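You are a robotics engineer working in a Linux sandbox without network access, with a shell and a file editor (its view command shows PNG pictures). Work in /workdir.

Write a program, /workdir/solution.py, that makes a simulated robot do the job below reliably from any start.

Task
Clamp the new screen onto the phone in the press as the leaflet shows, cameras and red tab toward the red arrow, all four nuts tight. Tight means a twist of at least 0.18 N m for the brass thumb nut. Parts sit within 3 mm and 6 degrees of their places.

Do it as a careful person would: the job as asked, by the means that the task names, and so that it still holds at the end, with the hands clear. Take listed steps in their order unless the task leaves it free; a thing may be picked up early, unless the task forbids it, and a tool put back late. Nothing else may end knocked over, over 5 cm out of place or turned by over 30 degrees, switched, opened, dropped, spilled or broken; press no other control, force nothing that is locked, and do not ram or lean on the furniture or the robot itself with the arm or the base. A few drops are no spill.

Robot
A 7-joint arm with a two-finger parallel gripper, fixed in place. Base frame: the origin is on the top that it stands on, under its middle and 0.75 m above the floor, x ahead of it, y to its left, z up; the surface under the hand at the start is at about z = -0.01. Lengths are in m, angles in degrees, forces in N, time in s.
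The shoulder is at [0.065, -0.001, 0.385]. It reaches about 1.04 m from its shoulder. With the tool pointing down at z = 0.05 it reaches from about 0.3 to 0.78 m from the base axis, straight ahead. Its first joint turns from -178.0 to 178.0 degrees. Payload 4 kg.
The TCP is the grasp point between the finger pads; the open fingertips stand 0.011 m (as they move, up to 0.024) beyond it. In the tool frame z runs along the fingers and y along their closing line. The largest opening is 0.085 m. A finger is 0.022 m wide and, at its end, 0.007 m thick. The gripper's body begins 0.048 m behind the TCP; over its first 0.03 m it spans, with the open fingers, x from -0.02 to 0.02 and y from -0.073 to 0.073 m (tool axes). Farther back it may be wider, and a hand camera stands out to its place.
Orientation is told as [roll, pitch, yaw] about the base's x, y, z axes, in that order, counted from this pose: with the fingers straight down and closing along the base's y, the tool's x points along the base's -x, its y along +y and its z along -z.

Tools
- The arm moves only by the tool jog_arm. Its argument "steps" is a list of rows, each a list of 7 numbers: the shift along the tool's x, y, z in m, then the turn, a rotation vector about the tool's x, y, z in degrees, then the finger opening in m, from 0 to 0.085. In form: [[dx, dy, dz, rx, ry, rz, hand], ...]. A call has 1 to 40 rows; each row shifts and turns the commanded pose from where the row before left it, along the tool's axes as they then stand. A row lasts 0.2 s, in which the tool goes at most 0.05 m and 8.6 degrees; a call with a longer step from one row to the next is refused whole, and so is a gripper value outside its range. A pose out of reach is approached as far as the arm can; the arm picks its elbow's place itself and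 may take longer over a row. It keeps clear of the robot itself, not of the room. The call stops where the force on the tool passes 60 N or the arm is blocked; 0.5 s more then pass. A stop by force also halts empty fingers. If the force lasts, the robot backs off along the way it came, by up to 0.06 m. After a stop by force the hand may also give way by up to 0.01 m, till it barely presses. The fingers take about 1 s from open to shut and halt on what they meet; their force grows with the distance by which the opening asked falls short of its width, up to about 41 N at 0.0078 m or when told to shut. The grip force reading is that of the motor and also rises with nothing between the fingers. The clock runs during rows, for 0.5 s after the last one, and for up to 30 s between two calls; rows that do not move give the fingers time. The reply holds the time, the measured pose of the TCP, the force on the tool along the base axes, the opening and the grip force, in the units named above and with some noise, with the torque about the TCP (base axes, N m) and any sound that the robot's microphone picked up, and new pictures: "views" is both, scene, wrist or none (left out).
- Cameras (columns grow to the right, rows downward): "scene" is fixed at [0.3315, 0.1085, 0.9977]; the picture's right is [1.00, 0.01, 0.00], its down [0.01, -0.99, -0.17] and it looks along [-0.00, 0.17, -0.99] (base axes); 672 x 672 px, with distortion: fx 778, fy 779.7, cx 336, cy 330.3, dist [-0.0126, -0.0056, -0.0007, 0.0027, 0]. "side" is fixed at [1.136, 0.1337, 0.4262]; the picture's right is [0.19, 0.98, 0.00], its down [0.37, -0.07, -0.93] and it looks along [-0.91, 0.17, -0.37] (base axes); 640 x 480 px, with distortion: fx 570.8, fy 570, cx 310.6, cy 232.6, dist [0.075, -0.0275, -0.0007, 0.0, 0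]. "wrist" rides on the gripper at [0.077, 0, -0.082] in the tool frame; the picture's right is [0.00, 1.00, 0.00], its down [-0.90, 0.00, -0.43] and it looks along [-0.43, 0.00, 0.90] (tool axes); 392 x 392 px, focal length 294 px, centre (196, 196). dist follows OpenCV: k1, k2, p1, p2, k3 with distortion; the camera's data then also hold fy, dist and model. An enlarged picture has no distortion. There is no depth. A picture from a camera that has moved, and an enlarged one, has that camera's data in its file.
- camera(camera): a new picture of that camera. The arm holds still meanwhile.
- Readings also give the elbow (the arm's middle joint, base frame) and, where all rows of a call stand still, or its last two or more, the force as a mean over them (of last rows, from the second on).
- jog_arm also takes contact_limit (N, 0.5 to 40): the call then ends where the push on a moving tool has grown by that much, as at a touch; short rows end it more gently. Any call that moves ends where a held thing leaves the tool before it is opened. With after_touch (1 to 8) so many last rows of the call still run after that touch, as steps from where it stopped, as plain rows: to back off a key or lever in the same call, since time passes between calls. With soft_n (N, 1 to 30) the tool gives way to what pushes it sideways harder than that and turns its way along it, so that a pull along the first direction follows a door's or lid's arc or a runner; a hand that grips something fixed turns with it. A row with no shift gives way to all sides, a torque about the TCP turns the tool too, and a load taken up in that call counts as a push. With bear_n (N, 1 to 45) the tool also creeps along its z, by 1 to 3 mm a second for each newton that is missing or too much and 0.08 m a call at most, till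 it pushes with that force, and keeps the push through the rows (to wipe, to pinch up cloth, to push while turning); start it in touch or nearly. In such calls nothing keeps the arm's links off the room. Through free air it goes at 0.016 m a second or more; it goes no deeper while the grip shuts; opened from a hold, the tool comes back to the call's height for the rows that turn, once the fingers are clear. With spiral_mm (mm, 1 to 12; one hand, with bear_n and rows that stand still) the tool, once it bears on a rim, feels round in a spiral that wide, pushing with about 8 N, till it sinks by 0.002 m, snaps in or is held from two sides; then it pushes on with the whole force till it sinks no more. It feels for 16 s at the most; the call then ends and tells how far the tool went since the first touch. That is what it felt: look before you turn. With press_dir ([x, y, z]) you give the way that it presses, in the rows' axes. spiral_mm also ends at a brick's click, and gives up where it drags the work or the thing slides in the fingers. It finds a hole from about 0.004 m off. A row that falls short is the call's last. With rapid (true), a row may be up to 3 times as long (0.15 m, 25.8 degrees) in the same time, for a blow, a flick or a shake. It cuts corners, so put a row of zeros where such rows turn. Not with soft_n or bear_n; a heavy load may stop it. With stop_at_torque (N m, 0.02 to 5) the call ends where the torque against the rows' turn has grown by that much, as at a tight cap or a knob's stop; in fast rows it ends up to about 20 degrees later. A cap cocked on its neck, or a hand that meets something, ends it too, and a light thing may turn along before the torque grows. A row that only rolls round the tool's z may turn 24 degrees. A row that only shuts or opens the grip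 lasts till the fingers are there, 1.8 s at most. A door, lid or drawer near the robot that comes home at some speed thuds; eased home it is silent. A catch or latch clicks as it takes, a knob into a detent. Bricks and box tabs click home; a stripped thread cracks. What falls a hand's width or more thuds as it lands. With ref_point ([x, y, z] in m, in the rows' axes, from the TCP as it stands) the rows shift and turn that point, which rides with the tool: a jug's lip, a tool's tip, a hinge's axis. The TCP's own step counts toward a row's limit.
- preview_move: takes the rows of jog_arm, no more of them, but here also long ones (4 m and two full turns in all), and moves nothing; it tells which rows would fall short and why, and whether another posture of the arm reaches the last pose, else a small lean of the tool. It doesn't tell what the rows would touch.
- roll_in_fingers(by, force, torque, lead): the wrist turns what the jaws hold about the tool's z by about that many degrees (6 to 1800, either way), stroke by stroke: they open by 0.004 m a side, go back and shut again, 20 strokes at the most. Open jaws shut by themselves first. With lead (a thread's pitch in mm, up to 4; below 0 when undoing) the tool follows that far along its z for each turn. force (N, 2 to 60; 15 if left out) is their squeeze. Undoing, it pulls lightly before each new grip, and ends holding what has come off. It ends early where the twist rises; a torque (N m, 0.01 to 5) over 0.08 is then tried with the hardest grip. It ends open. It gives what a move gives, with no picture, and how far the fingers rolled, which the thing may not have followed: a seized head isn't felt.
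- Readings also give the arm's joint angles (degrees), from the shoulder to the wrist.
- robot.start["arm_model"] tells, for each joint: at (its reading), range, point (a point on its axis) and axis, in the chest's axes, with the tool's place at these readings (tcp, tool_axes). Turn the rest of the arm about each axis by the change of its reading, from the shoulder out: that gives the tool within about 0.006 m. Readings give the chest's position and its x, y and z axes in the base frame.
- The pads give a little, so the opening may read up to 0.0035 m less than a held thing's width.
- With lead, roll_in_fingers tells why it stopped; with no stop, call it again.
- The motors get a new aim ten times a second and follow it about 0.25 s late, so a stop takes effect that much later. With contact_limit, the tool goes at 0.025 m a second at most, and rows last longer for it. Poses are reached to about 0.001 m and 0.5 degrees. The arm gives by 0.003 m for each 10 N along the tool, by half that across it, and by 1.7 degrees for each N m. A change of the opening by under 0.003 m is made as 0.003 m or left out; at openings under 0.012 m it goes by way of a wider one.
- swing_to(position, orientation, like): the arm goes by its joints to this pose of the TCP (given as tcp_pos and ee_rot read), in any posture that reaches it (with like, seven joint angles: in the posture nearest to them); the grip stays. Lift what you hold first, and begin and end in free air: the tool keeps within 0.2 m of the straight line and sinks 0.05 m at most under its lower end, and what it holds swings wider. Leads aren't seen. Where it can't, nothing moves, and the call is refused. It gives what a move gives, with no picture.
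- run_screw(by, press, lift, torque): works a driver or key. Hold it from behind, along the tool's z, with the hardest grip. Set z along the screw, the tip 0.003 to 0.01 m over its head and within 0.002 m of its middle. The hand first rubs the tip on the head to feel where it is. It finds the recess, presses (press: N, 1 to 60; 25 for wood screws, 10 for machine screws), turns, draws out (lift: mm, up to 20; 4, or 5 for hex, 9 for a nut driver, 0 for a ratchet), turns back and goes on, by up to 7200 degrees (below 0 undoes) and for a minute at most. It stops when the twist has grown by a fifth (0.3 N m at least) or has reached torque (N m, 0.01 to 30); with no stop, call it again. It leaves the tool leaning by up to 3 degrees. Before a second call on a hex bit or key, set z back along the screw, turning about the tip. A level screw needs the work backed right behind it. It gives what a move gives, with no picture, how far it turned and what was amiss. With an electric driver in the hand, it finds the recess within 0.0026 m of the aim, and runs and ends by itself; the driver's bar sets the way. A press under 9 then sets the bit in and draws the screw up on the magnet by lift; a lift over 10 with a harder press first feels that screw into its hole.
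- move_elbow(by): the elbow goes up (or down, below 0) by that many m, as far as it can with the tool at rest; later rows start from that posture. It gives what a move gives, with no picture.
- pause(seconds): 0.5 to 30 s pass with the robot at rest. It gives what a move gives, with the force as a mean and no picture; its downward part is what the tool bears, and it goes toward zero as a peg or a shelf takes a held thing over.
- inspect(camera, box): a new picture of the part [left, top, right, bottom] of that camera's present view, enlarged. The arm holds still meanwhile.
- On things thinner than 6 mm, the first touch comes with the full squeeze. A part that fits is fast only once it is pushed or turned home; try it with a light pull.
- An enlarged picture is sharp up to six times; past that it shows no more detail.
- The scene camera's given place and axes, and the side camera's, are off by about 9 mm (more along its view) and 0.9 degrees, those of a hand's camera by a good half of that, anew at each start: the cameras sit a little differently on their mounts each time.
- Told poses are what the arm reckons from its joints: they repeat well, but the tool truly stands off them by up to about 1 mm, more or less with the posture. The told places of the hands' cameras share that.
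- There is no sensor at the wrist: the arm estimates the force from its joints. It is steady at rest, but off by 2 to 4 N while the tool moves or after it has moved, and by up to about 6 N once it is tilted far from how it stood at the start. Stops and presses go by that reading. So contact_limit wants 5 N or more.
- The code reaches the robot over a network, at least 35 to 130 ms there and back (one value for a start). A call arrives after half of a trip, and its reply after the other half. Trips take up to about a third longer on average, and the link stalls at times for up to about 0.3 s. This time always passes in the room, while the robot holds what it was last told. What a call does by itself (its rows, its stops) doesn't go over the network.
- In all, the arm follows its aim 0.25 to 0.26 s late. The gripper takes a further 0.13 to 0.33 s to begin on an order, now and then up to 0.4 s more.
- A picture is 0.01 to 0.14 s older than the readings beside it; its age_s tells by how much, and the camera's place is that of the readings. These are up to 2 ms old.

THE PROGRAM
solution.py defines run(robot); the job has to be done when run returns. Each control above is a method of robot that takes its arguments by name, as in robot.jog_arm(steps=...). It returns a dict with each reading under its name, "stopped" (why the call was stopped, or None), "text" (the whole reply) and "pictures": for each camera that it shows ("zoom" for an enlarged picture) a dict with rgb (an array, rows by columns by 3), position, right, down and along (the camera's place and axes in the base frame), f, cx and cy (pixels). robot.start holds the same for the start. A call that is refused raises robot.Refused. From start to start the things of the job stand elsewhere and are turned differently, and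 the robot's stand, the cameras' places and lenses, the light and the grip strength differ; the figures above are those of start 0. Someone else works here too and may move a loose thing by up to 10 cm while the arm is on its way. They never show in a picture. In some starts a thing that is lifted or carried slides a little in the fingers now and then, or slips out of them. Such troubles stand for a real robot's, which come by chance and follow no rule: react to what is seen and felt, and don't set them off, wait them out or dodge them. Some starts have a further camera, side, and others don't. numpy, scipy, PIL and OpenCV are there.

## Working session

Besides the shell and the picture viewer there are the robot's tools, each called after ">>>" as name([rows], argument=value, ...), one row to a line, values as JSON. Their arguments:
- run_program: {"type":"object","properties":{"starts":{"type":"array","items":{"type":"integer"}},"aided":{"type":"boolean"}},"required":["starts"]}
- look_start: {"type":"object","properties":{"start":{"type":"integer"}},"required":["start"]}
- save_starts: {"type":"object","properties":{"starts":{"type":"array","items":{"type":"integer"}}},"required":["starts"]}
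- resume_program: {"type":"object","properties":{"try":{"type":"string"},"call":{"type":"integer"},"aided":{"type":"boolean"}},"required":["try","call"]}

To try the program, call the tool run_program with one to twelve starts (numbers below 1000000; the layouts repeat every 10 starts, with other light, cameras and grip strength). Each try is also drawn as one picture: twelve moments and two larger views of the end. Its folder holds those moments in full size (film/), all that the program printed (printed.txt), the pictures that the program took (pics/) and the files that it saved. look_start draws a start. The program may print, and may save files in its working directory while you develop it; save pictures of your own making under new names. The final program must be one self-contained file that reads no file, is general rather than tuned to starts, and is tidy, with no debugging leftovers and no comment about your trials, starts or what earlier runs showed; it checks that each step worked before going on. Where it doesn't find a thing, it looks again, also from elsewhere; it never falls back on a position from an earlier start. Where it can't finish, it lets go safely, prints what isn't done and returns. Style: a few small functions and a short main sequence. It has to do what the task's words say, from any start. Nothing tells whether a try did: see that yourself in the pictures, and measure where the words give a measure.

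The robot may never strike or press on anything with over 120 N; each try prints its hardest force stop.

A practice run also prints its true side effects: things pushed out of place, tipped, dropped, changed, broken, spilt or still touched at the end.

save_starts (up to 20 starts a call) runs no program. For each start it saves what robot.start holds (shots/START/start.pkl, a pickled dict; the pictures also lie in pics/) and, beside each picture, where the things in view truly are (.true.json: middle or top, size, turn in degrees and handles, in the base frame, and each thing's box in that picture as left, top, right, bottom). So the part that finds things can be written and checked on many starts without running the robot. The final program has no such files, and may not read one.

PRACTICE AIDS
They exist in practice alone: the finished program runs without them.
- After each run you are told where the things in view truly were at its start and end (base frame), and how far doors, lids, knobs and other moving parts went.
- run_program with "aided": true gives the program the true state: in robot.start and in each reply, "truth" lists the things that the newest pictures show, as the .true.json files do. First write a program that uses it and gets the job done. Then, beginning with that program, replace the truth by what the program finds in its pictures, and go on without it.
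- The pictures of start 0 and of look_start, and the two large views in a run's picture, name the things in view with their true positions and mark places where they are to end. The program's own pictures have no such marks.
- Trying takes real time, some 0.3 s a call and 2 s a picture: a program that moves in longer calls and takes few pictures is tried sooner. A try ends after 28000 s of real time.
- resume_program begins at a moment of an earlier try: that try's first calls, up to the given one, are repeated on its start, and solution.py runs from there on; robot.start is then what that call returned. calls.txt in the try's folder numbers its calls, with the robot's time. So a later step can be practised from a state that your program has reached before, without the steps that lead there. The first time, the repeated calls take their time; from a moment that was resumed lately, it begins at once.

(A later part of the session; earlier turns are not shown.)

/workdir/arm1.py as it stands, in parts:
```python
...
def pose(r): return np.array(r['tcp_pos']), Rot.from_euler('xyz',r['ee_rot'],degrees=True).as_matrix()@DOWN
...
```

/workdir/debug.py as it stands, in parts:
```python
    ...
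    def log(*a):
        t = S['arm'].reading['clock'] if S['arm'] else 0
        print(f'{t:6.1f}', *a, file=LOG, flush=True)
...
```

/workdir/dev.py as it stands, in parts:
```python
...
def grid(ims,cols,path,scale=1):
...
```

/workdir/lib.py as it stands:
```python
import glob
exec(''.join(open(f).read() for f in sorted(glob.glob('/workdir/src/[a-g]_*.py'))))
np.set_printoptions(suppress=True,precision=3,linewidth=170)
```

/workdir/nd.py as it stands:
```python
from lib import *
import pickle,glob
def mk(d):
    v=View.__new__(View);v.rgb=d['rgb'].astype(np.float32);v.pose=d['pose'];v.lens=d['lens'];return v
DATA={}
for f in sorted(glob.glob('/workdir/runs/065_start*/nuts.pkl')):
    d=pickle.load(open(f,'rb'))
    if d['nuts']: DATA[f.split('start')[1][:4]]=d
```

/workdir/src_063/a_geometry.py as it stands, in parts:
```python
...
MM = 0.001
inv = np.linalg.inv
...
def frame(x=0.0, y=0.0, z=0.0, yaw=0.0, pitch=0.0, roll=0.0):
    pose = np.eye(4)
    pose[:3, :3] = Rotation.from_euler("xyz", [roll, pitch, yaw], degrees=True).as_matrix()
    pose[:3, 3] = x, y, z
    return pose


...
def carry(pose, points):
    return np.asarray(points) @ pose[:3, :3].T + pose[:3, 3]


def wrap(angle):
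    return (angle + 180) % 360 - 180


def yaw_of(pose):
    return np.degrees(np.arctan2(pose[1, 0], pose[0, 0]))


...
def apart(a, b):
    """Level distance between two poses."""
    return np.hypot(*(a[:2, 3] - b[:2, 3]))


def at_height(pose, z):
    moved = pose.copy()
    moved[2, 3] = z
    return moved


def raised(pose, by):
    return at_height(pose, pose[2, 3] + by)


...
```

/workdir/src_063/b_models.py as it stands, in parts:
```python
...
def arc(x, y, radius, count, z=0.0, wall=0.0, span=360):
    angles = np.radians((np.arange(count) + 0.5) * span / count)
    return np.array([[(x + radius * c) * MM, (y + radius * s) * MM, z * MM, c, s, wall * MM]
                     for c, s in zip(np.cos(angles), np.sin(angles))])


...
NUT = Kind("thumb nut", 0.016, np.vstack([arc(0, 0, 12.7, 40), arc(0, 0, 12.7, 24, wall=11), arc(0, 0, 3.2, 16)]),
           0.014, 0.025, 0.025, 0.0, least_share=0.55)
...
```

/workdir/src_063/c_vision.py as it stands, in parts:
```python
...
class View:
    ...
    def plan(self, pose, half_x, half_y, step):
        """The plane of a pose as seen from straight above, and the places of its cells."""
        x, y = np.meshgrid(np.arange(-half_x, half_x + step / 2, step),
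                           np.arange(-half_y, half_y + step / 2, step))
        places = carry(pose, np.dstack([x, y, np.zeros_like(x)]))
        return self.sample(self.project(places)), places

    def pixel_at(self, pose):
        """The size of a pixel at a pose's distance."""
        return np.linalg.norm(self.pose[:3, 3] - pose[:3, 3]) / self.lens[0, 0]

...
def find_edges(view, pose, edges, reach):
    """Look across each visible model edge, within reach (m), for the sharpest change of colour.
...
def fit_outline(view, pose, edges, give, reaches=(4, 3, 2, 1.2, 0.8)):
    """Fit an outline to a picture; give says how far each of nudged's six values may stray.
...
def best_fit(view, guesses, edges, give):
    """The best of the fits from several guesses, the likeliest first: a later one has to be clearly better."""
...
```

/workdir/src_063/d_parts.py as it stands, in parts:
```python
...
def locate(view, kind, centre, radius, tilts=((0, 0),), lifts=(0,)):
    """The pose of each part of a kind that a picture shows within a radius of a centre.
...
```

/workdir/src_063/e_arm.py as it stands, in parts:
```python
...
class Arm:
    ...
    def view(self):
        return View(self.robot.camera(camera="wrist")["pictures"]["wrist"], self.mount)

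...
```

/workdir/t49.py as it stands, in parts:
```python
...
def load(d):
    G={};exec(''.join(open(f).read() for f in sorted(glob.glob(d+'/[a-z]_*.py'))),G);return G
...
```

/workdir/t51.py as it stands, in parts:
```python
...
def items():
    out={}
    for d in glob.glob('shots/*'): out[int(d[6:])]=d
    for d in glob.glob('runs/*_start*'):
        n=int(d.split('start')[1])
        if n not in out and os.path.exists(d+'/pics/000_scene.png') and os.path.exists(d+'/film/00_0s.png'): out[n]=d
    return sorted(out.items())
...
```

View /workdir/v/a.png

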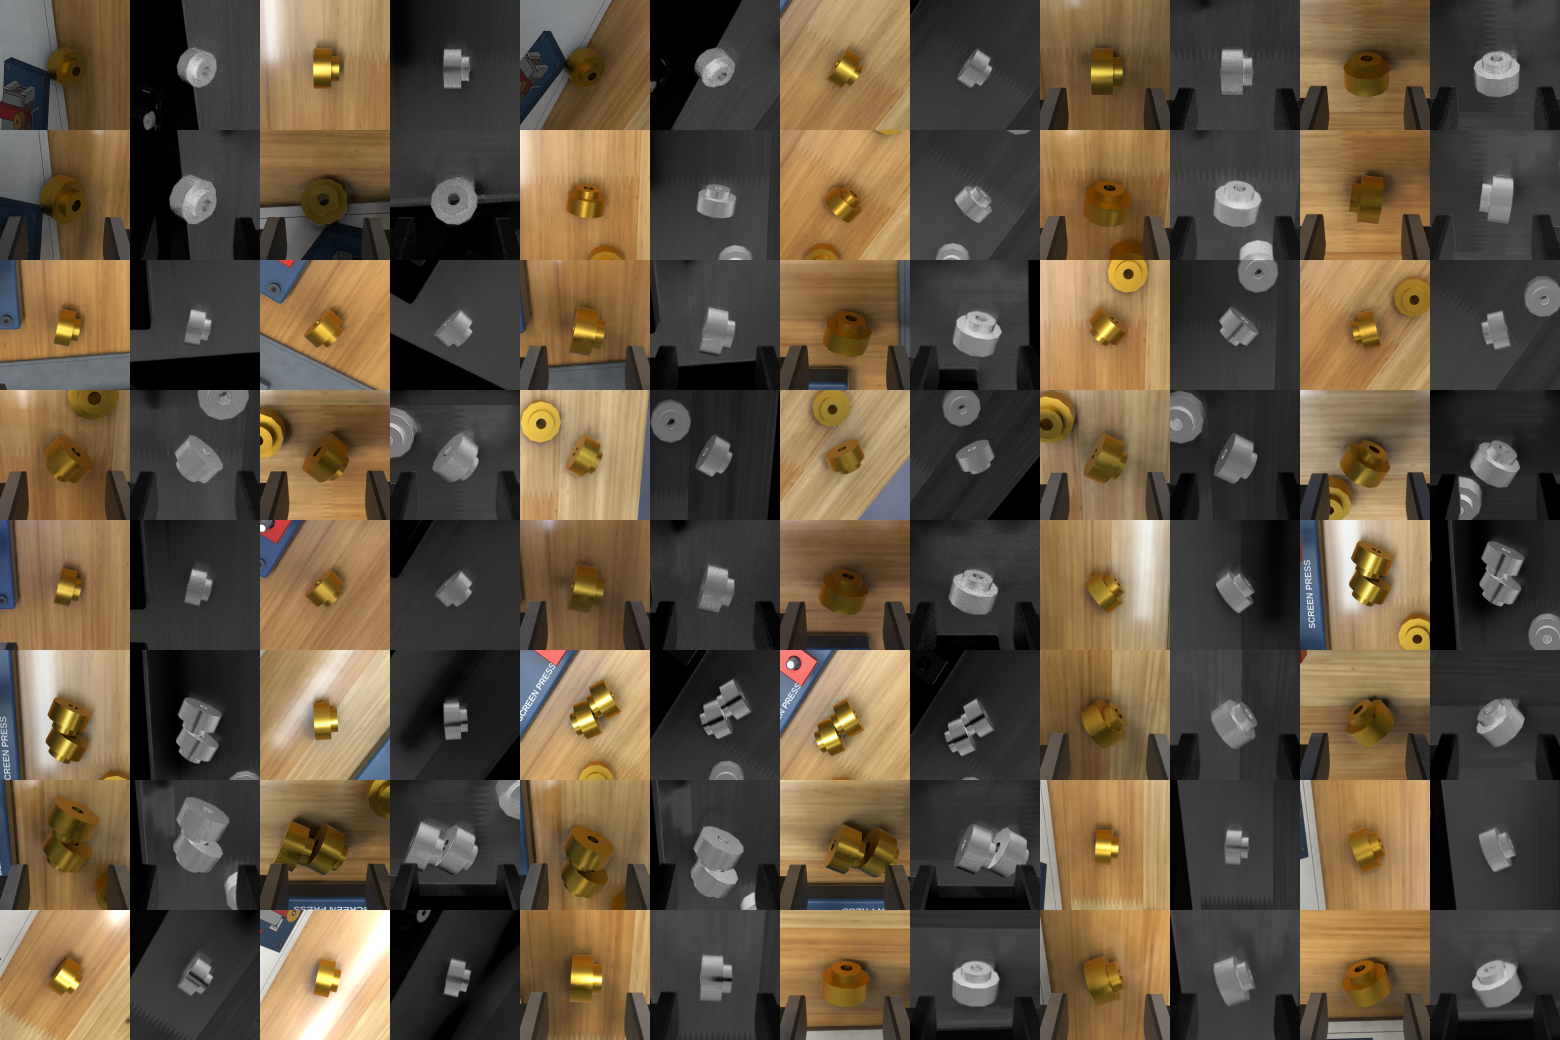

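```bash
cd /workdir && cat > t61.py <<'E'
from nd import *
from dev import grid
import time
NUT_SOLIDS = np.array([np.vstack([arc(0, 0, radius, 24, z)[:, :3] for z in ends])
                       for radius, ends in ((12.5, (5.5, -5.5)), (7, (-5.5, -10.5)))])
def brass(view, centre, reach, step):
    rgb, places = view.plan(centre, reach, reach, step)
    yellow = (rgb[..., 1] - rgb[..., 2]) / (rgb[..., 1] + rgb[..., 2] + 10)
    return np.nan_to_num(np.clip((yellow - np.nanpercentile(yellow, 75) - 0.03) / 0.08, 0, 1)), places
def match(view, guess):
    step=0.5*MM
    shade, places = brass(view, guess, 0.036, step)
    sight = carry(inv(guess), view.pose[:3, 3])
    out=[]
    for tilt, yaw in [(180, 0), *itertools.product((47, 90), range(0, 360, 10))]:
        solids = carry(frame(yaw=yaw, pitch=tilt), NUT_SOLIDS)
        solids[..., 2] -= solids[..., 2].min() + 0.0125
        shadow = np.zeros((81, 81), np.float32)
        for solid in solids[..., :2] - solids[..., 2:] * sight[:2] / sight[2]:
            cv2.fillConvexPoly(shadow, cv2.convexHull(np.int32(solid / step + 40.5)), 1)
        _, score, _, (column, row) = cv2.minMaxLoc(cv2.matchTemplate(shade, shadow, cv2.TM_CCOEFF_NORMED))
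        out.append((score,tilt,yaw,frame(*places[row + 40, column + 40], yaw_of(guess) + yaw)))
    return sorted(out,key=lambda o:-o[0])
if __name__=='__main__':
  for s,d in DATA.items():
    for k,n in enumerate(d['nuts']):
        if n['centre'][2]<-0.1 or n['tilt']==0: continue
        line_=[]
        for tag in ('zoom','hover'):
          for z in d[tag]:
            if z['k']!=k: continue
            v=mk(z);g=frame(*n['centre'][:2],d['press'][2,3]-0.016+0.0125,yaw_of(d['press']))
            o=match(v,g);b=o[0]
            alt=next(x for x in o if x[1]!=b[1] or abs(wrap(x[2]-b[2]))>60)
            line_.append(f"{tag[0]} {b[1]}/{b[2]} {b[0]:.2f}(-{b[0]-alt[0]:.3f}) e{apart(b[3],g)*1e3:.0f}")
        print(s,n['tilt'],' | '.join(line_))
E
time python3 t61.py
```

```text
1000 180 z 47/0 0.97(-0.001) e5 | z 47/10 0.97(-0.001) e4 | h 47/280 0.94(-0.003) e5 | h 47/270 0.95(-0.002) e3
1000 180 z 180/0 0.97(-0.012) e0 | z 180/0 0.96(-0.004) e1 | h 47/280 0.94(-0.002) e4 | h 47/190 0.94(-0.006) e3
1001 90 z 90/90 0.95(-0.143) e3 | z 90/90 0.96(-0.107) e2 | h 90/90 0.94(-0.107) e3 | h 47/330 0.94(-0.002) e3
1001 180 z 47/30 0.97(-0.002) e3 | z 47/40 0.97(-0.004) e4 | h 90/320 0.92(-0.001) e4 | h 47/190 0.94(-0.005) e3
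1001 137 z 47/40 0.95(-0.007) e2 | z 47/280 0.95(-0.007) e2 | h 47/0 0.94(-0.009) e2 | h 47/260 0.90(-0.005) e2
1001 180 z 180/0 0.96(-0.024) e2 | z 180/0 0.94(-0.022) e1 | h 47/0 0.94(-0.003) e4 | h 47/190 0.94(-0.002) e3
1002 180 h 47/80 0.94(-0.003) e4 | h 47/190 0.95(-0.003) e5
1002 180 z 47/0 0.98(-0.004) e3 | z 47/30 0.98(-0.008) e3 | h 47/70 0.94(-0.001) e4 | h 47/340 0.94(-0.001) e5
1002 180 z 180/0 0.96(-0.013) e2 | z 180/0 0.96(-0.012) e2 | h 47/0 0.94(-0.002) e3 | h 47/190 0.94(-0.001) e5
1002 90 z 90/170 0.98(-0.007) e3 | z 90/170 0.98(-0.058) e3 | h 47/290 0.95(-0.003) e3 | h 90/170 0.94(-0.100) e3
1003 90 z 90/80 0.94(-0.102) e3 | z 90/80 0.96(-0.110) e3 | h 90/80 0.95(-0.120) e3 | h 47/200 0.94(-0.009) e3
1003 180 z 180/0 0.96(-0.031) e2 | z 180/0 0.95(-0.026) e1 | h 180/0 0.90(-0.008) e2 | h 47/190 0.91(-0.006) e3
1004 180 z 180/0 0.88(-0.015) e2 | z 180/0 0.95(-0.004) e2 | h 47/80 0.94(-0.000) e2 | h 47/190 0.95(-0.003) e4
1004 180 z 180/0 0.98(-0.004) e3 | z 90/250 0.76(-0.028) e2 | h 47/80 0.95(-0.004) e2 | h 47/190 0.95(-0.001) e3
1006 180 z 180/0 0.94(-0.034) e2 | z 180/0 0.89(-0.016) e2 | h 47/80 0.95(-0.008) e3 | h 47/190 0.95(-0.004) e4
1006 90 z 90/320 0.94(-0.099) e2 | z 90/320 0.94(-0.117) e2 | h 90/320 0.97(-0.063) e2 | h 90/320 0.94(-0.068) e1
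1006 180 z 180/0 0.97(-0.012) e2 | z 180/0 0.97(-0.014) e3 | h 47/0 0.95(-0.002) e2 | h 47/190 0.95(-0.000) e4
1007 180 z 90/100 0.62(-0.016) e4 | z 180/0 0.94(-0.016) e1 | h 47/280 0.95(-0.002) e4 | h 47/190 0.96(-0.005) e3
1007 180 z 47/320 0.96(-0.002) e3 | z 180/0 0.96(-0.011) e1 | h 47/0 0.95(-0.002) e4 | h 47/270 0.96(-0.004) e3
1007 180 z 180/0 0.96(-0.013) e0 | z 180/0 0.95(-0.003) e1 | h 47/280 0.94(-0.000) e4 | h 180/0 0.93(-0.009) e1
1007 90 z 90/60 0.94(-0.068) e3 | z 90/60 0.94(-0.048) e4 | h 90/60 0.94(-0.074) e2 | h 90/60 0.80(-0.007) e3
1008 90 z 90/80 0.94(-0.099) e1 | z 90/80 0.95(-0.091) e1 | h 90/80 0.94(-0.107) e1 | h 90/70 0.94(-0.008) e2
1008 180 z 180/0 0.89(-0.066) e1 | z 180/0 0.89(-0.063) e1 | h 180/0 0.91(-0.099) e0 | h 47/190 0.79(-0.011) e4
1008 180 z 47/340 0.83(-0.010) e1 | z 47/10 0.82(-0.008) e1 | h 47/0 0.81(-0.005) e2 | h 47/350 0.79(-0.011) e3
1008 180 z 180/0 0.97(-0.009) e0 | z 180/0 0.96(-0.010) e1 | h 47/80 0.95(-0.007) e4 | h 47/190 0.95(-0.007) e4
1009 90 z 90/130 0.95(-0.083) e4 | z 90/130 0.89(-0.112) e3 | h 90/130 0.96(-0.028) e4 | h 47/160 0.94(-0.017) e4
1009 90 z 180/0 0.73(-0.047) e1 | z 180/0 0.62(-0.020) e2 | h 180/0 0.85(-0.105) e3 | h 90/70 0.70(-0.003) e2
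1009 90 z 180/0 0.74(-0.020) e16 | z 90/340 0.64(-0.024) e2 | h 47/350 0.74(-0.008) e16 | h 90/70 0.67(-0.001) e16
1009 180 z 180/0 0.98(-0.006) e0 | z 180/0 0.97(-0.009) e0 | h 47/80 0.95(-0.002) e3 | h 47/200 0.94(-0.002) e3
1010 90 z 90/90 0.91(-0.118) e3 | z 90/90 0.84(-0.082) e3 | h 90/90 0.88(-0.113) e3 | h 47/200 0.95(-0.004) e2
1010 90 z 90/110 0.98(-0.108) e3 | z 90/110 0.94(-0.130) e3 | h 90/110 0.96(-0.085) e3 | h 47/240 0.93(-0.001) e2
1010 180 z 180/0 0.97(-0.016) e1 | z 180/0 0.96(-0.006) e1 | h 47/80 0.94(-0.002) e5 | h 47/270 0.94(-0.002) e3
1010 180 z 90/90 0.55(-0.019) e4 | z 90/80 0.84(-0.025) e2 | h 47/80 0.94(-0.004) e5 | h 47/270 0.95(-0.010) e3
real	0m8.984s
user	0m9.041s
sys	0m0.104s
```

```bash
cd /workdir && sed -i 's/itertools.product((47, 90), range(0, 360, 10))/itertools.product((90,), range(0, 360, 10))/' t61.py && python3 t61.py | grep -v " 180 z" ; cat > t62.py <<'E'
from nd import *
UP = np.vstack([arc(0, 0, 12.7, 40, -5), arc(0, 0, 12.7, 24, -5, wall=11), arc(0, 0, 3.2, 16), arc(0,0,7,24,wall=5)])
give=[5,5,.5,.02,.02,.02]
def ring(v,pose):
    shade=cv2.GaussianBlur(np.log(v.plan(pose,.012,.012,.25*MM)[0]+20),(0,0),1.5)
    g=np.linalg.norm(np.array(np.gradient(shade,axis=(0,1))),axis=(0,3))*4
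    r=np.hypot(*np.mgrid[-48:49,-48:49])/4
    return np.percentile(g[(r>5.5)&(r<9)],92)
R={0:[],180:[]}
for s,d in DATA.items():
    for k,n in enumerate(d['nuts']):
        if n['tilt'] not in (0,180): continue
        line_=[]
        for tag in ('zoom','hover'):
          for z in d[tag]:
            if z['k']!=k: continue
            v=mk(z);g=frame(*n['centre'][:2],d['press'][2,3],yaw_of(d['press']))
            f=locate(v,NUT,g,0.012)
            if not f: line_.append('-');continue
            a=best_fit(v,[raised(f[0],z*MM) for z in (0,-3,3)],NUT.edges,give);b=best_fit(v,[at_height(f[0],g[2,3])],UP,give)
            line_.append(f"{tag[0]} {a[1]:.2f} {b[1]:.2f} r{ring(v,a[0]):.3f}")
        print(s,n['tilt'],' | '.join(line_))
E
python3 t62.py | sort -k2,2n
```

```text
1001 90 z 90/90 0.95(-0.143) e3 | z 90/90 0.96(-0.107) e2 | h 90/90 0.94(-0.107) e3 | h 180/0 0.94(-0.021) e8
1001 137 z 180/0 0.93(-0.015) e4 | z 180/0 0.94(-0.040) e3 | h 180/0 0.92(-0.014) e5 | h 180/0 0.89(-0.046) e7
1002 180 h 90/170 0.93(-0.004) e4 | h 90/90 0.93(-0.003) e5
1002 90 z 90/170 0.98(-0.067) e3 | z 90/170 0.98(-0.085) e3 | h 180/0 0.94(-0.000) e7 | h 90/170 0.94(-0.100) e3
1003 90 z 90/80 0.94(-0.102) e3 | z 90/80 0.96(-0.110) e3 | h 90/80 0.95(-0.120) e3 | h 90/80 0.93(-0.004) e4
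1006 90 z 90/320 0.94(-0.100) e2 | z 90/320 0.94(-0.117) e2 | h 90/320 0.97(-0.068) e2 | h 90/320 0.94(-0.079) e1
1007 90 z 90/60 0.94(-0.068) e3 | z 90/60 0.94(-0.054) e4 | h 90/60 0.94(-0.074) e2 | h 90/60 0.80(-0.007) e3
1008 90 z 90/80 0.94(-0.099) e1 | z 90/80 0.95(-0.091) e1 | h 90/80 0.94(-0.107) e1 | h 90/70 0.94(-0.023) e2
1009 90 z 90/130 0.95(-0.083) e4 | z 90/130 0.89(-0.112) e3 | h 90/130 0.96(-0.054) e4 | h 90/120 0.93(-0.007) e3
1009 90 z 180/0 0.73(-0.059) e1 | z 180/0 0.62(-0.021) e2 | h 180/0 0.85(-0.121) e3 | h 90/70 0.70(-0.003) e2
1009 90 z 180/0 0.74(-0.038) e16 | z 90/340 0.64(-0.024) e2 | h 90/330 0.73(-0.012) e1 | h 90/70 0.67(-0.001) e16
1010 90 z 90/90 0.91(-0.118) e3 | z 90/90 0.84(-0.082) e3 | h 90/90 0.88(-0.113) e3 | h 90/90 0.94(-0.005) e3
1010 90 z 90/110 0.98(-0.108) e3 | z 90/110 0.94(-0.130) e3 | h 90/110 0.96(-0.085) e3 | h 90/110 0.93(-0.007) e3
1000 0 z 0.96 0.62 r0.053 | z 0.96 0.57 r0.034 | h 0.99 0.33 r0.146 | h 0.97 0.32 r0.064
1000 0 z 1.00 0.61 r0.021 | z 0.96 0.57 r0.040 | - | -
1003 0 z 0.97 0.53 r0.031 | z 0.97 0.62 r0.040 | h 0.95 0.29 r0.075 | h 0.95 0.31 r0.098
1003 0 z 1.00 0.62 r0.047 | z 0.96 0.59 r0.056 | h 0.94 0.21 r0.083 | h 1.00 0.34 r0.054
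1004 0 z 0.96 0.63 r0.044 | z 0.97 0.62 r0.022 | h 1.00 0.38 r0.158 | h 1.00 0.41 r0.032
1004 0 z 0.99 0.63 r0.020 | z 1.00 0.64 r0.020 | h 0.99 0.37 r0.117 | h 0.93 0.32 r0.216
1000 180 z 0.82 0.80 r0.869 | z 0.88 0.79 r1.109 | - | h 0.84 0.81 r0.818
1000 180 z 0.84 0.86 r0.860 | z 0.85 0.84 r0.397 | h 0.76 0.74 r0.604 | h 0.74 0.74 r0.550
1001 180 z 0.85 0.79 r0.691 | z 0.85 0.81 r0.871 | - | h 0.82 0.80 r0.953
1001 180 z 0.91 0.73 r0.267 | z 0.96 0.75 r0.268 | - | h 0.82 0.81 r0.862
1002 180 - | -
1002 180 z 0.84 0.79 r0.495 | z 0.82 0.81 r0.301 | - | h 0.74 0.72 r0.648
1002 180 z 0.86 0.82 r0.613 | z 0.85 0.79 r0.560 | - | -
1003 180 z 0.84 0.85 r0.694 | z 0.82 0.83 r0.306 | - | -
1004 180 z 0.82 0.84 r0.905 | z 0.81 0.84 r0.438 | h 0.82 0.79 r0.716 | h 0.85 0.81 r0.559
1004 180 z 0.86 0.84 r0.744 | z 0.82 0.84 r1.067 | h 0.84 0.83 r0.666 | h 0.84 0.82 r0.854
1006 180 z 0.84 0.82 r0.477 | z 0.84 0.84 r0.262 | h 0.79 0.77 r0.697 | h 0.82 0.78 r0.536
1006 180 z 1.00 0.77 r0.143 | z 0.82 0.79 r0.677 | - | h 0.82 0.80 r0.791
1007 180 z 0.82 0.80 r0.384 | z 0.85 0.84 r0.314 | h 0.82 0.82 r0.691 | h 0.79 0.75 r0.592
1007 180 z 0.82 0.84 r1.008 | z 0.82 0.82 r0.684 | h 0.81 0.79 r0.597 | -
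1007 180 z 0.84 0.82 r0.656 | z 0.84 0.71 r0.256 | h 0.85 0.81 r0.714 | -
1008 180 - | z 0.80 0.80 r0.276 | - | h 0.80 0.81 r0.698
1008 180 z 0.66 0.68 r0.315 | z 0.82 0.82 r0.236 | - | h 0.80 0.80 r0.687
1008 180 z 0.81 0.85 r0.922 | z 0.82 0.84 r0.651 | h 0.71 0.75 r0.605 | -
1009 180 z 0.88 0.82 r1.004 | z 0.85 0.83 r0.619 | h 0.85 0.83 r0.563 | h 0.79 0.74 r0.494
1010 180 z 0.81 0.83 r0.585 | z 0.86 0.83 r0.285 | h 0.79 0.79 r0.626 | h 0.75 0.75 r0.590
1010 180 z 0.84 0.85 r0.895 | z 0.82 0.81 r0.520 | - | -
```

```bash
cd /workdir && cat > t62.py <<'E'
from nd import *
give=[5,5,.5,.02,.02,.02]
def boss(v,p,r): return fit_outline(v,p,arc(0,0,r,24),give)[1]
R={}
for s,d in DATA.items():
    for k,n in enumerate(d['nuts']):
        if n['tilt'] not in (0,180): continue
        for tag in ('zoom','hover'):
          for z in d[tag]:
            if z['k']!=k: continue
            v=mk(z);g=frame(*n['centre'][:2],d['press'][2,3],yaw_of(d['press']))
            a=best_fit(v,[raised(g,z*MM) for z in (0,-3,3)],NUT.edges,give)
            for r in (6.5,7,7.5,8): R.setdefault((n['tilt'],tag,r),[]).append(round(boss(v,a[0],r),2))
for k,v in sorted(R.items()): print(k,np.percentile(v,[0,5,10,25,50,100]))
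import glob
V=[]
for f in sorted(glob.glob('runs/063*/fits.pkl')+glob.glob('runs/056*/fits.pkl')):
    for x in pickle.load(open(f,'rb')):
        if len(x['edges'])==len(NUT.edges) and np.allclose(x['edges'],NUT.edges) and x['give'][1]==5:
            v=mk(x)
            if v.pixel_at(x['fit'])<0.5*MM: V.append((round(boss(v,x['fit'],7),2),f[5:17],x['n']))
V.sort();print(len(V),V[-12:],V[len(V)//2])
E
python3 t62.py
```

```text
(0, 'hover', 6.5) [0.04  0.084 0.12  0.158 0.17  0.29 ]
(0, 'hover', 7) [0.08  0.102 0.133 0.25  0.27  0.42 ]
(0, 'hover', 7.5) [0.04  0.084 0.129 0.24  0.29  0.42 ]
(0, 'hover', 8) [0.08  0.174 0.254 0.29  0.33  0.38 ]
(0, 'zoom', 6.5) [0.12  0.148 0.17  0.17  0.25  0.38 ]
(0, 'zoom', 7) [0.21  0.254 0.29  0.29  0.29  0.42 ]
(0, 'zoom', 7.5) [0.    0.138 0.25  0.25  0.29  0.33 ]
(0, 'zoom', 8) [0.   0.   0.   0.   0.   0.33]
(180, 'hover', 6.5) [0.25  0.252 0.294 0.38  0.44  0.62 ]
(180, 'hover', 7) [0.42  0.46  0.464 0.54  0.58  0.67 ]
(180, 'hover', 7.5) [0.29  0.292 0.38  0.46  0.52  0.67 ]
(180, 'hover', 8) [0.17  0.254 0.33  0.46  0.5   1.   ]
(180, 'zoom', 6.5) [0.21  0.29  0.375 0.42  0.44  0.62 ]
(180, 'zoom', 7) [0.25 0.25 0.29 0.38 0.4  0.62]
(180, 'zoom', 7.5) [0.38  0.418 0.456 0.46  0.5   0.58 ]
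(180, 'zoom', 8) [0.42  0.498 0.5   0.54  0.54  0.88 ]
432 [(np.float64(0.42), '056_start74/', 80), (np.float64(0.42), '056_start74/', 81), (np.float64(0.42), '056_start74/', 118), (np.float64(0.42), '063_start86/', 156), (np.float64(0.42), '063_start87/', 132), (np.float64(0.42), '063_start90/', 109), (np.float64(0.42), '063_start90/', 110), (np.float64(0.42), '063_start90/', 140), (np.float64(0.46), '056_start70/', 127), (np.float64(0.46), '056_start76/', 112), (np.float64(0.46), '063_start84/', 109), (np.float64(0.46), '063_start95/', 107)] (np.float64(0.29), '063_start83/', 107)
```

```bash
cd /workdir && cat > t62.py <<'E'
from nd import *
give=[5,5,.5,.02,.02,.02]
UP = np.vstack([arc(0, 0, 12.7, 40, -5), arc(0, 0, 12.7, 24, -5, wall=11), arc(0, 0, 3.2, 16), arc(0,0,8,24,wall=5)])
def meas(v,p,s):
    up=fit_outline(v,p,UP,give)[1]
    c=find_edges(v,p,arc(0,0,8,24),2*MM)[3]
    col=np.nanmedian(v.plan(p,.008,.008,MM)[0].mean(axis=2))
    return up-s, up, np.percentile(c,75) if len(c) else 0, np.percentile(c,75)/(col+20) if len(c) else 0, np.percentile(c,85)/(col+20) if len(c) else 0
R={}
for s,d in DATA.items():
    for k,n in enumerate(d['nuts']):
        if n['tilt'] not in (0,180): continue
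        for tag in ('zoom','hover'):
          for z in d[tag]:
            if z['k']!=k: continue
            v=mk(z);g=frame(*n['centre'][:2],d['press'][2,3],yaw_of(d['press']))
            a=best_fit(v,[raised(g,z*MM) for z in (0,-3,3)],NUT.edges,give)
            R.setdefault((n['tilt'],tag),[]).append(meas(v,*a))
import glob
for f in sorted(glob.glob('runs/063*/fits.pkl')+glob.glob('runs/056*/fits.pkl')):
    for x in pickle.load(open(f,'rb')):
        if len(x['edges'])==len(NUT.edges) and np.allclose(x['edges'],NUT.edges) and x['give'][1]==5:
            v=mk(x)
            if v.pixel_at(x['fit'])<0.5*MM: R.setdefault((0,'runs'),[]).append(meas(v,*fit_outline(v,x['fit'],NUT.edges,give)))
for k,v in sorted(R.items()): print(k,len(v));print(np.percentile(v,[0,2,10,50,90,98,100],axis=0).T)
E
python3 t62.py
```

```text
(0, 'hover') 12
[[-0.726 -0.714 -0.67  -0.64  -0.133 -0.041 -0.03 ]
 [ 0.058  0.077  0.151  0.317  0.355  0.378  0.385]
 [ 1.842  1.997  2.554  3.75   6.142  6.863  7.062]
 [ 0.018  0.019  0.024  0.045  0.064  0.083  0.088]
 [ 0.02   0.023  0.034  0.049  0.069  0.093  0.1  ]]
(0, 'runs') 432
[[-0.709 -0.676 -0.654 -0.416 -0.339 -0.285  0.01 ]
 [ 0.01   0.233  0.327  0.538  0.635  0.654  0.74 ]
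 [ 1.248  1.641  1.961  3.064  5.596  6.823 32.137]
 [ 0.005  0.011  0.015  0.031  0.064  0.094  0.231]
 [ 0.006  0.012  0.016  0.035  0.071  0.106  0.389]]
(0, 'zoom') 12
[[-0.437 -0.427 -0.393 -0.359 -0.347 -0.332 -0.328]
 [ 0.538  0.547  0.578  0.62   0.634  0.642  0.644]
 [ 1.924  1.929  1.95   3.593  5.477  5.857  5.957]
 [ 0.009  0.01   0.013  0.019  0.032  0.041  0.044]
 [ 0.01   0.011  0.014  0.021  0.036  0.044  0.046]]
(180, 'hover') 42
[[-0.089 -0.062 -0.006  0.051  0.106  0.143  0.154]
 [ 0.644  0.668  0.769  0.832  0.904  0.934  0.942]
 [18.517 20.186 21.183 30.656 44.567 51.528 54.323]
 [ 0.236  0.266  0.283  0.398  0.519  0.576  0.582]
 [ 0.348  0.383  0.4    0.519  0.702  0.9    0.991]]
(180, 'zoom') 40
[[ -0.078  -0.07    0.019   0.044   0.091   0.141   0.281]
 [  0.606   0.711   0.856   0.885   0.924   0.935   0.942]
 [ 15.681  16.114  23.256  64.766 131.383 157.194 160.165]
 [  0.128   0.139   0.203   0.395   0.574   0.66    0.678]
 [  0.18    0.183   0.226   0.471   0.664   0.691   0.726]]
```

```bash
cd /workdir && cat > t63.py <<'E'
exec(open('t62.py').read().split('R={}')[0])
from dev import grid
import glob
O=[]
for f in sorted(glob.glob('runs/063*/fits.pkl')+glob.glob('runs/056*/fits.pkl')+glob.glob('runs/048*/fits.pkl')+glob.glob('runs/041*/fits.pkl')):
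    for x in pickle.load(open(f,'rb')):
        if len(x['edges'])==len(NUT.edges) and np.allclose(x['edges'],NUT.edges) and x['give'][1]==5:
            v=mk(x)
            if v.pixel_at(x['fit'])<0.5*MM:
                p,s=fit_outline(v,x['fit'],NUT.edges,give);m=meas(v,p,s);O.append((m[0],m,s,f,x))
O.sort(key=lambda o:-o[0]);print(len(O))
for o in O[:5]: print(np.array(o[1]),o[2],o[3],o[4]['n'])
grid([o[4]['rgb'] for o in O[:4]],4,'v/a.png',.6)
E
python3 t63.py
```

```text
785
[0.01  0.01  3.282 0.029 0.032] 0.0 runs/063_start83/fits.pkl 114
[0.009 0.096 3.873 0.031 0.033] 0.0875 runs/041_start50/fits.pkl 165
[-0.008  0.067  7.982  0.046  0.061] 0.075 runs/063_start1010/fits.pkl 182
[-0.009  0.154  9.645  0.069  0.105] 0.1625 runs/056_start74/fits.pkl 93
[-0.013  0.087  6.363  0.037  0.051] 0.1 runs/063_start1010/fits.pkl 183
```

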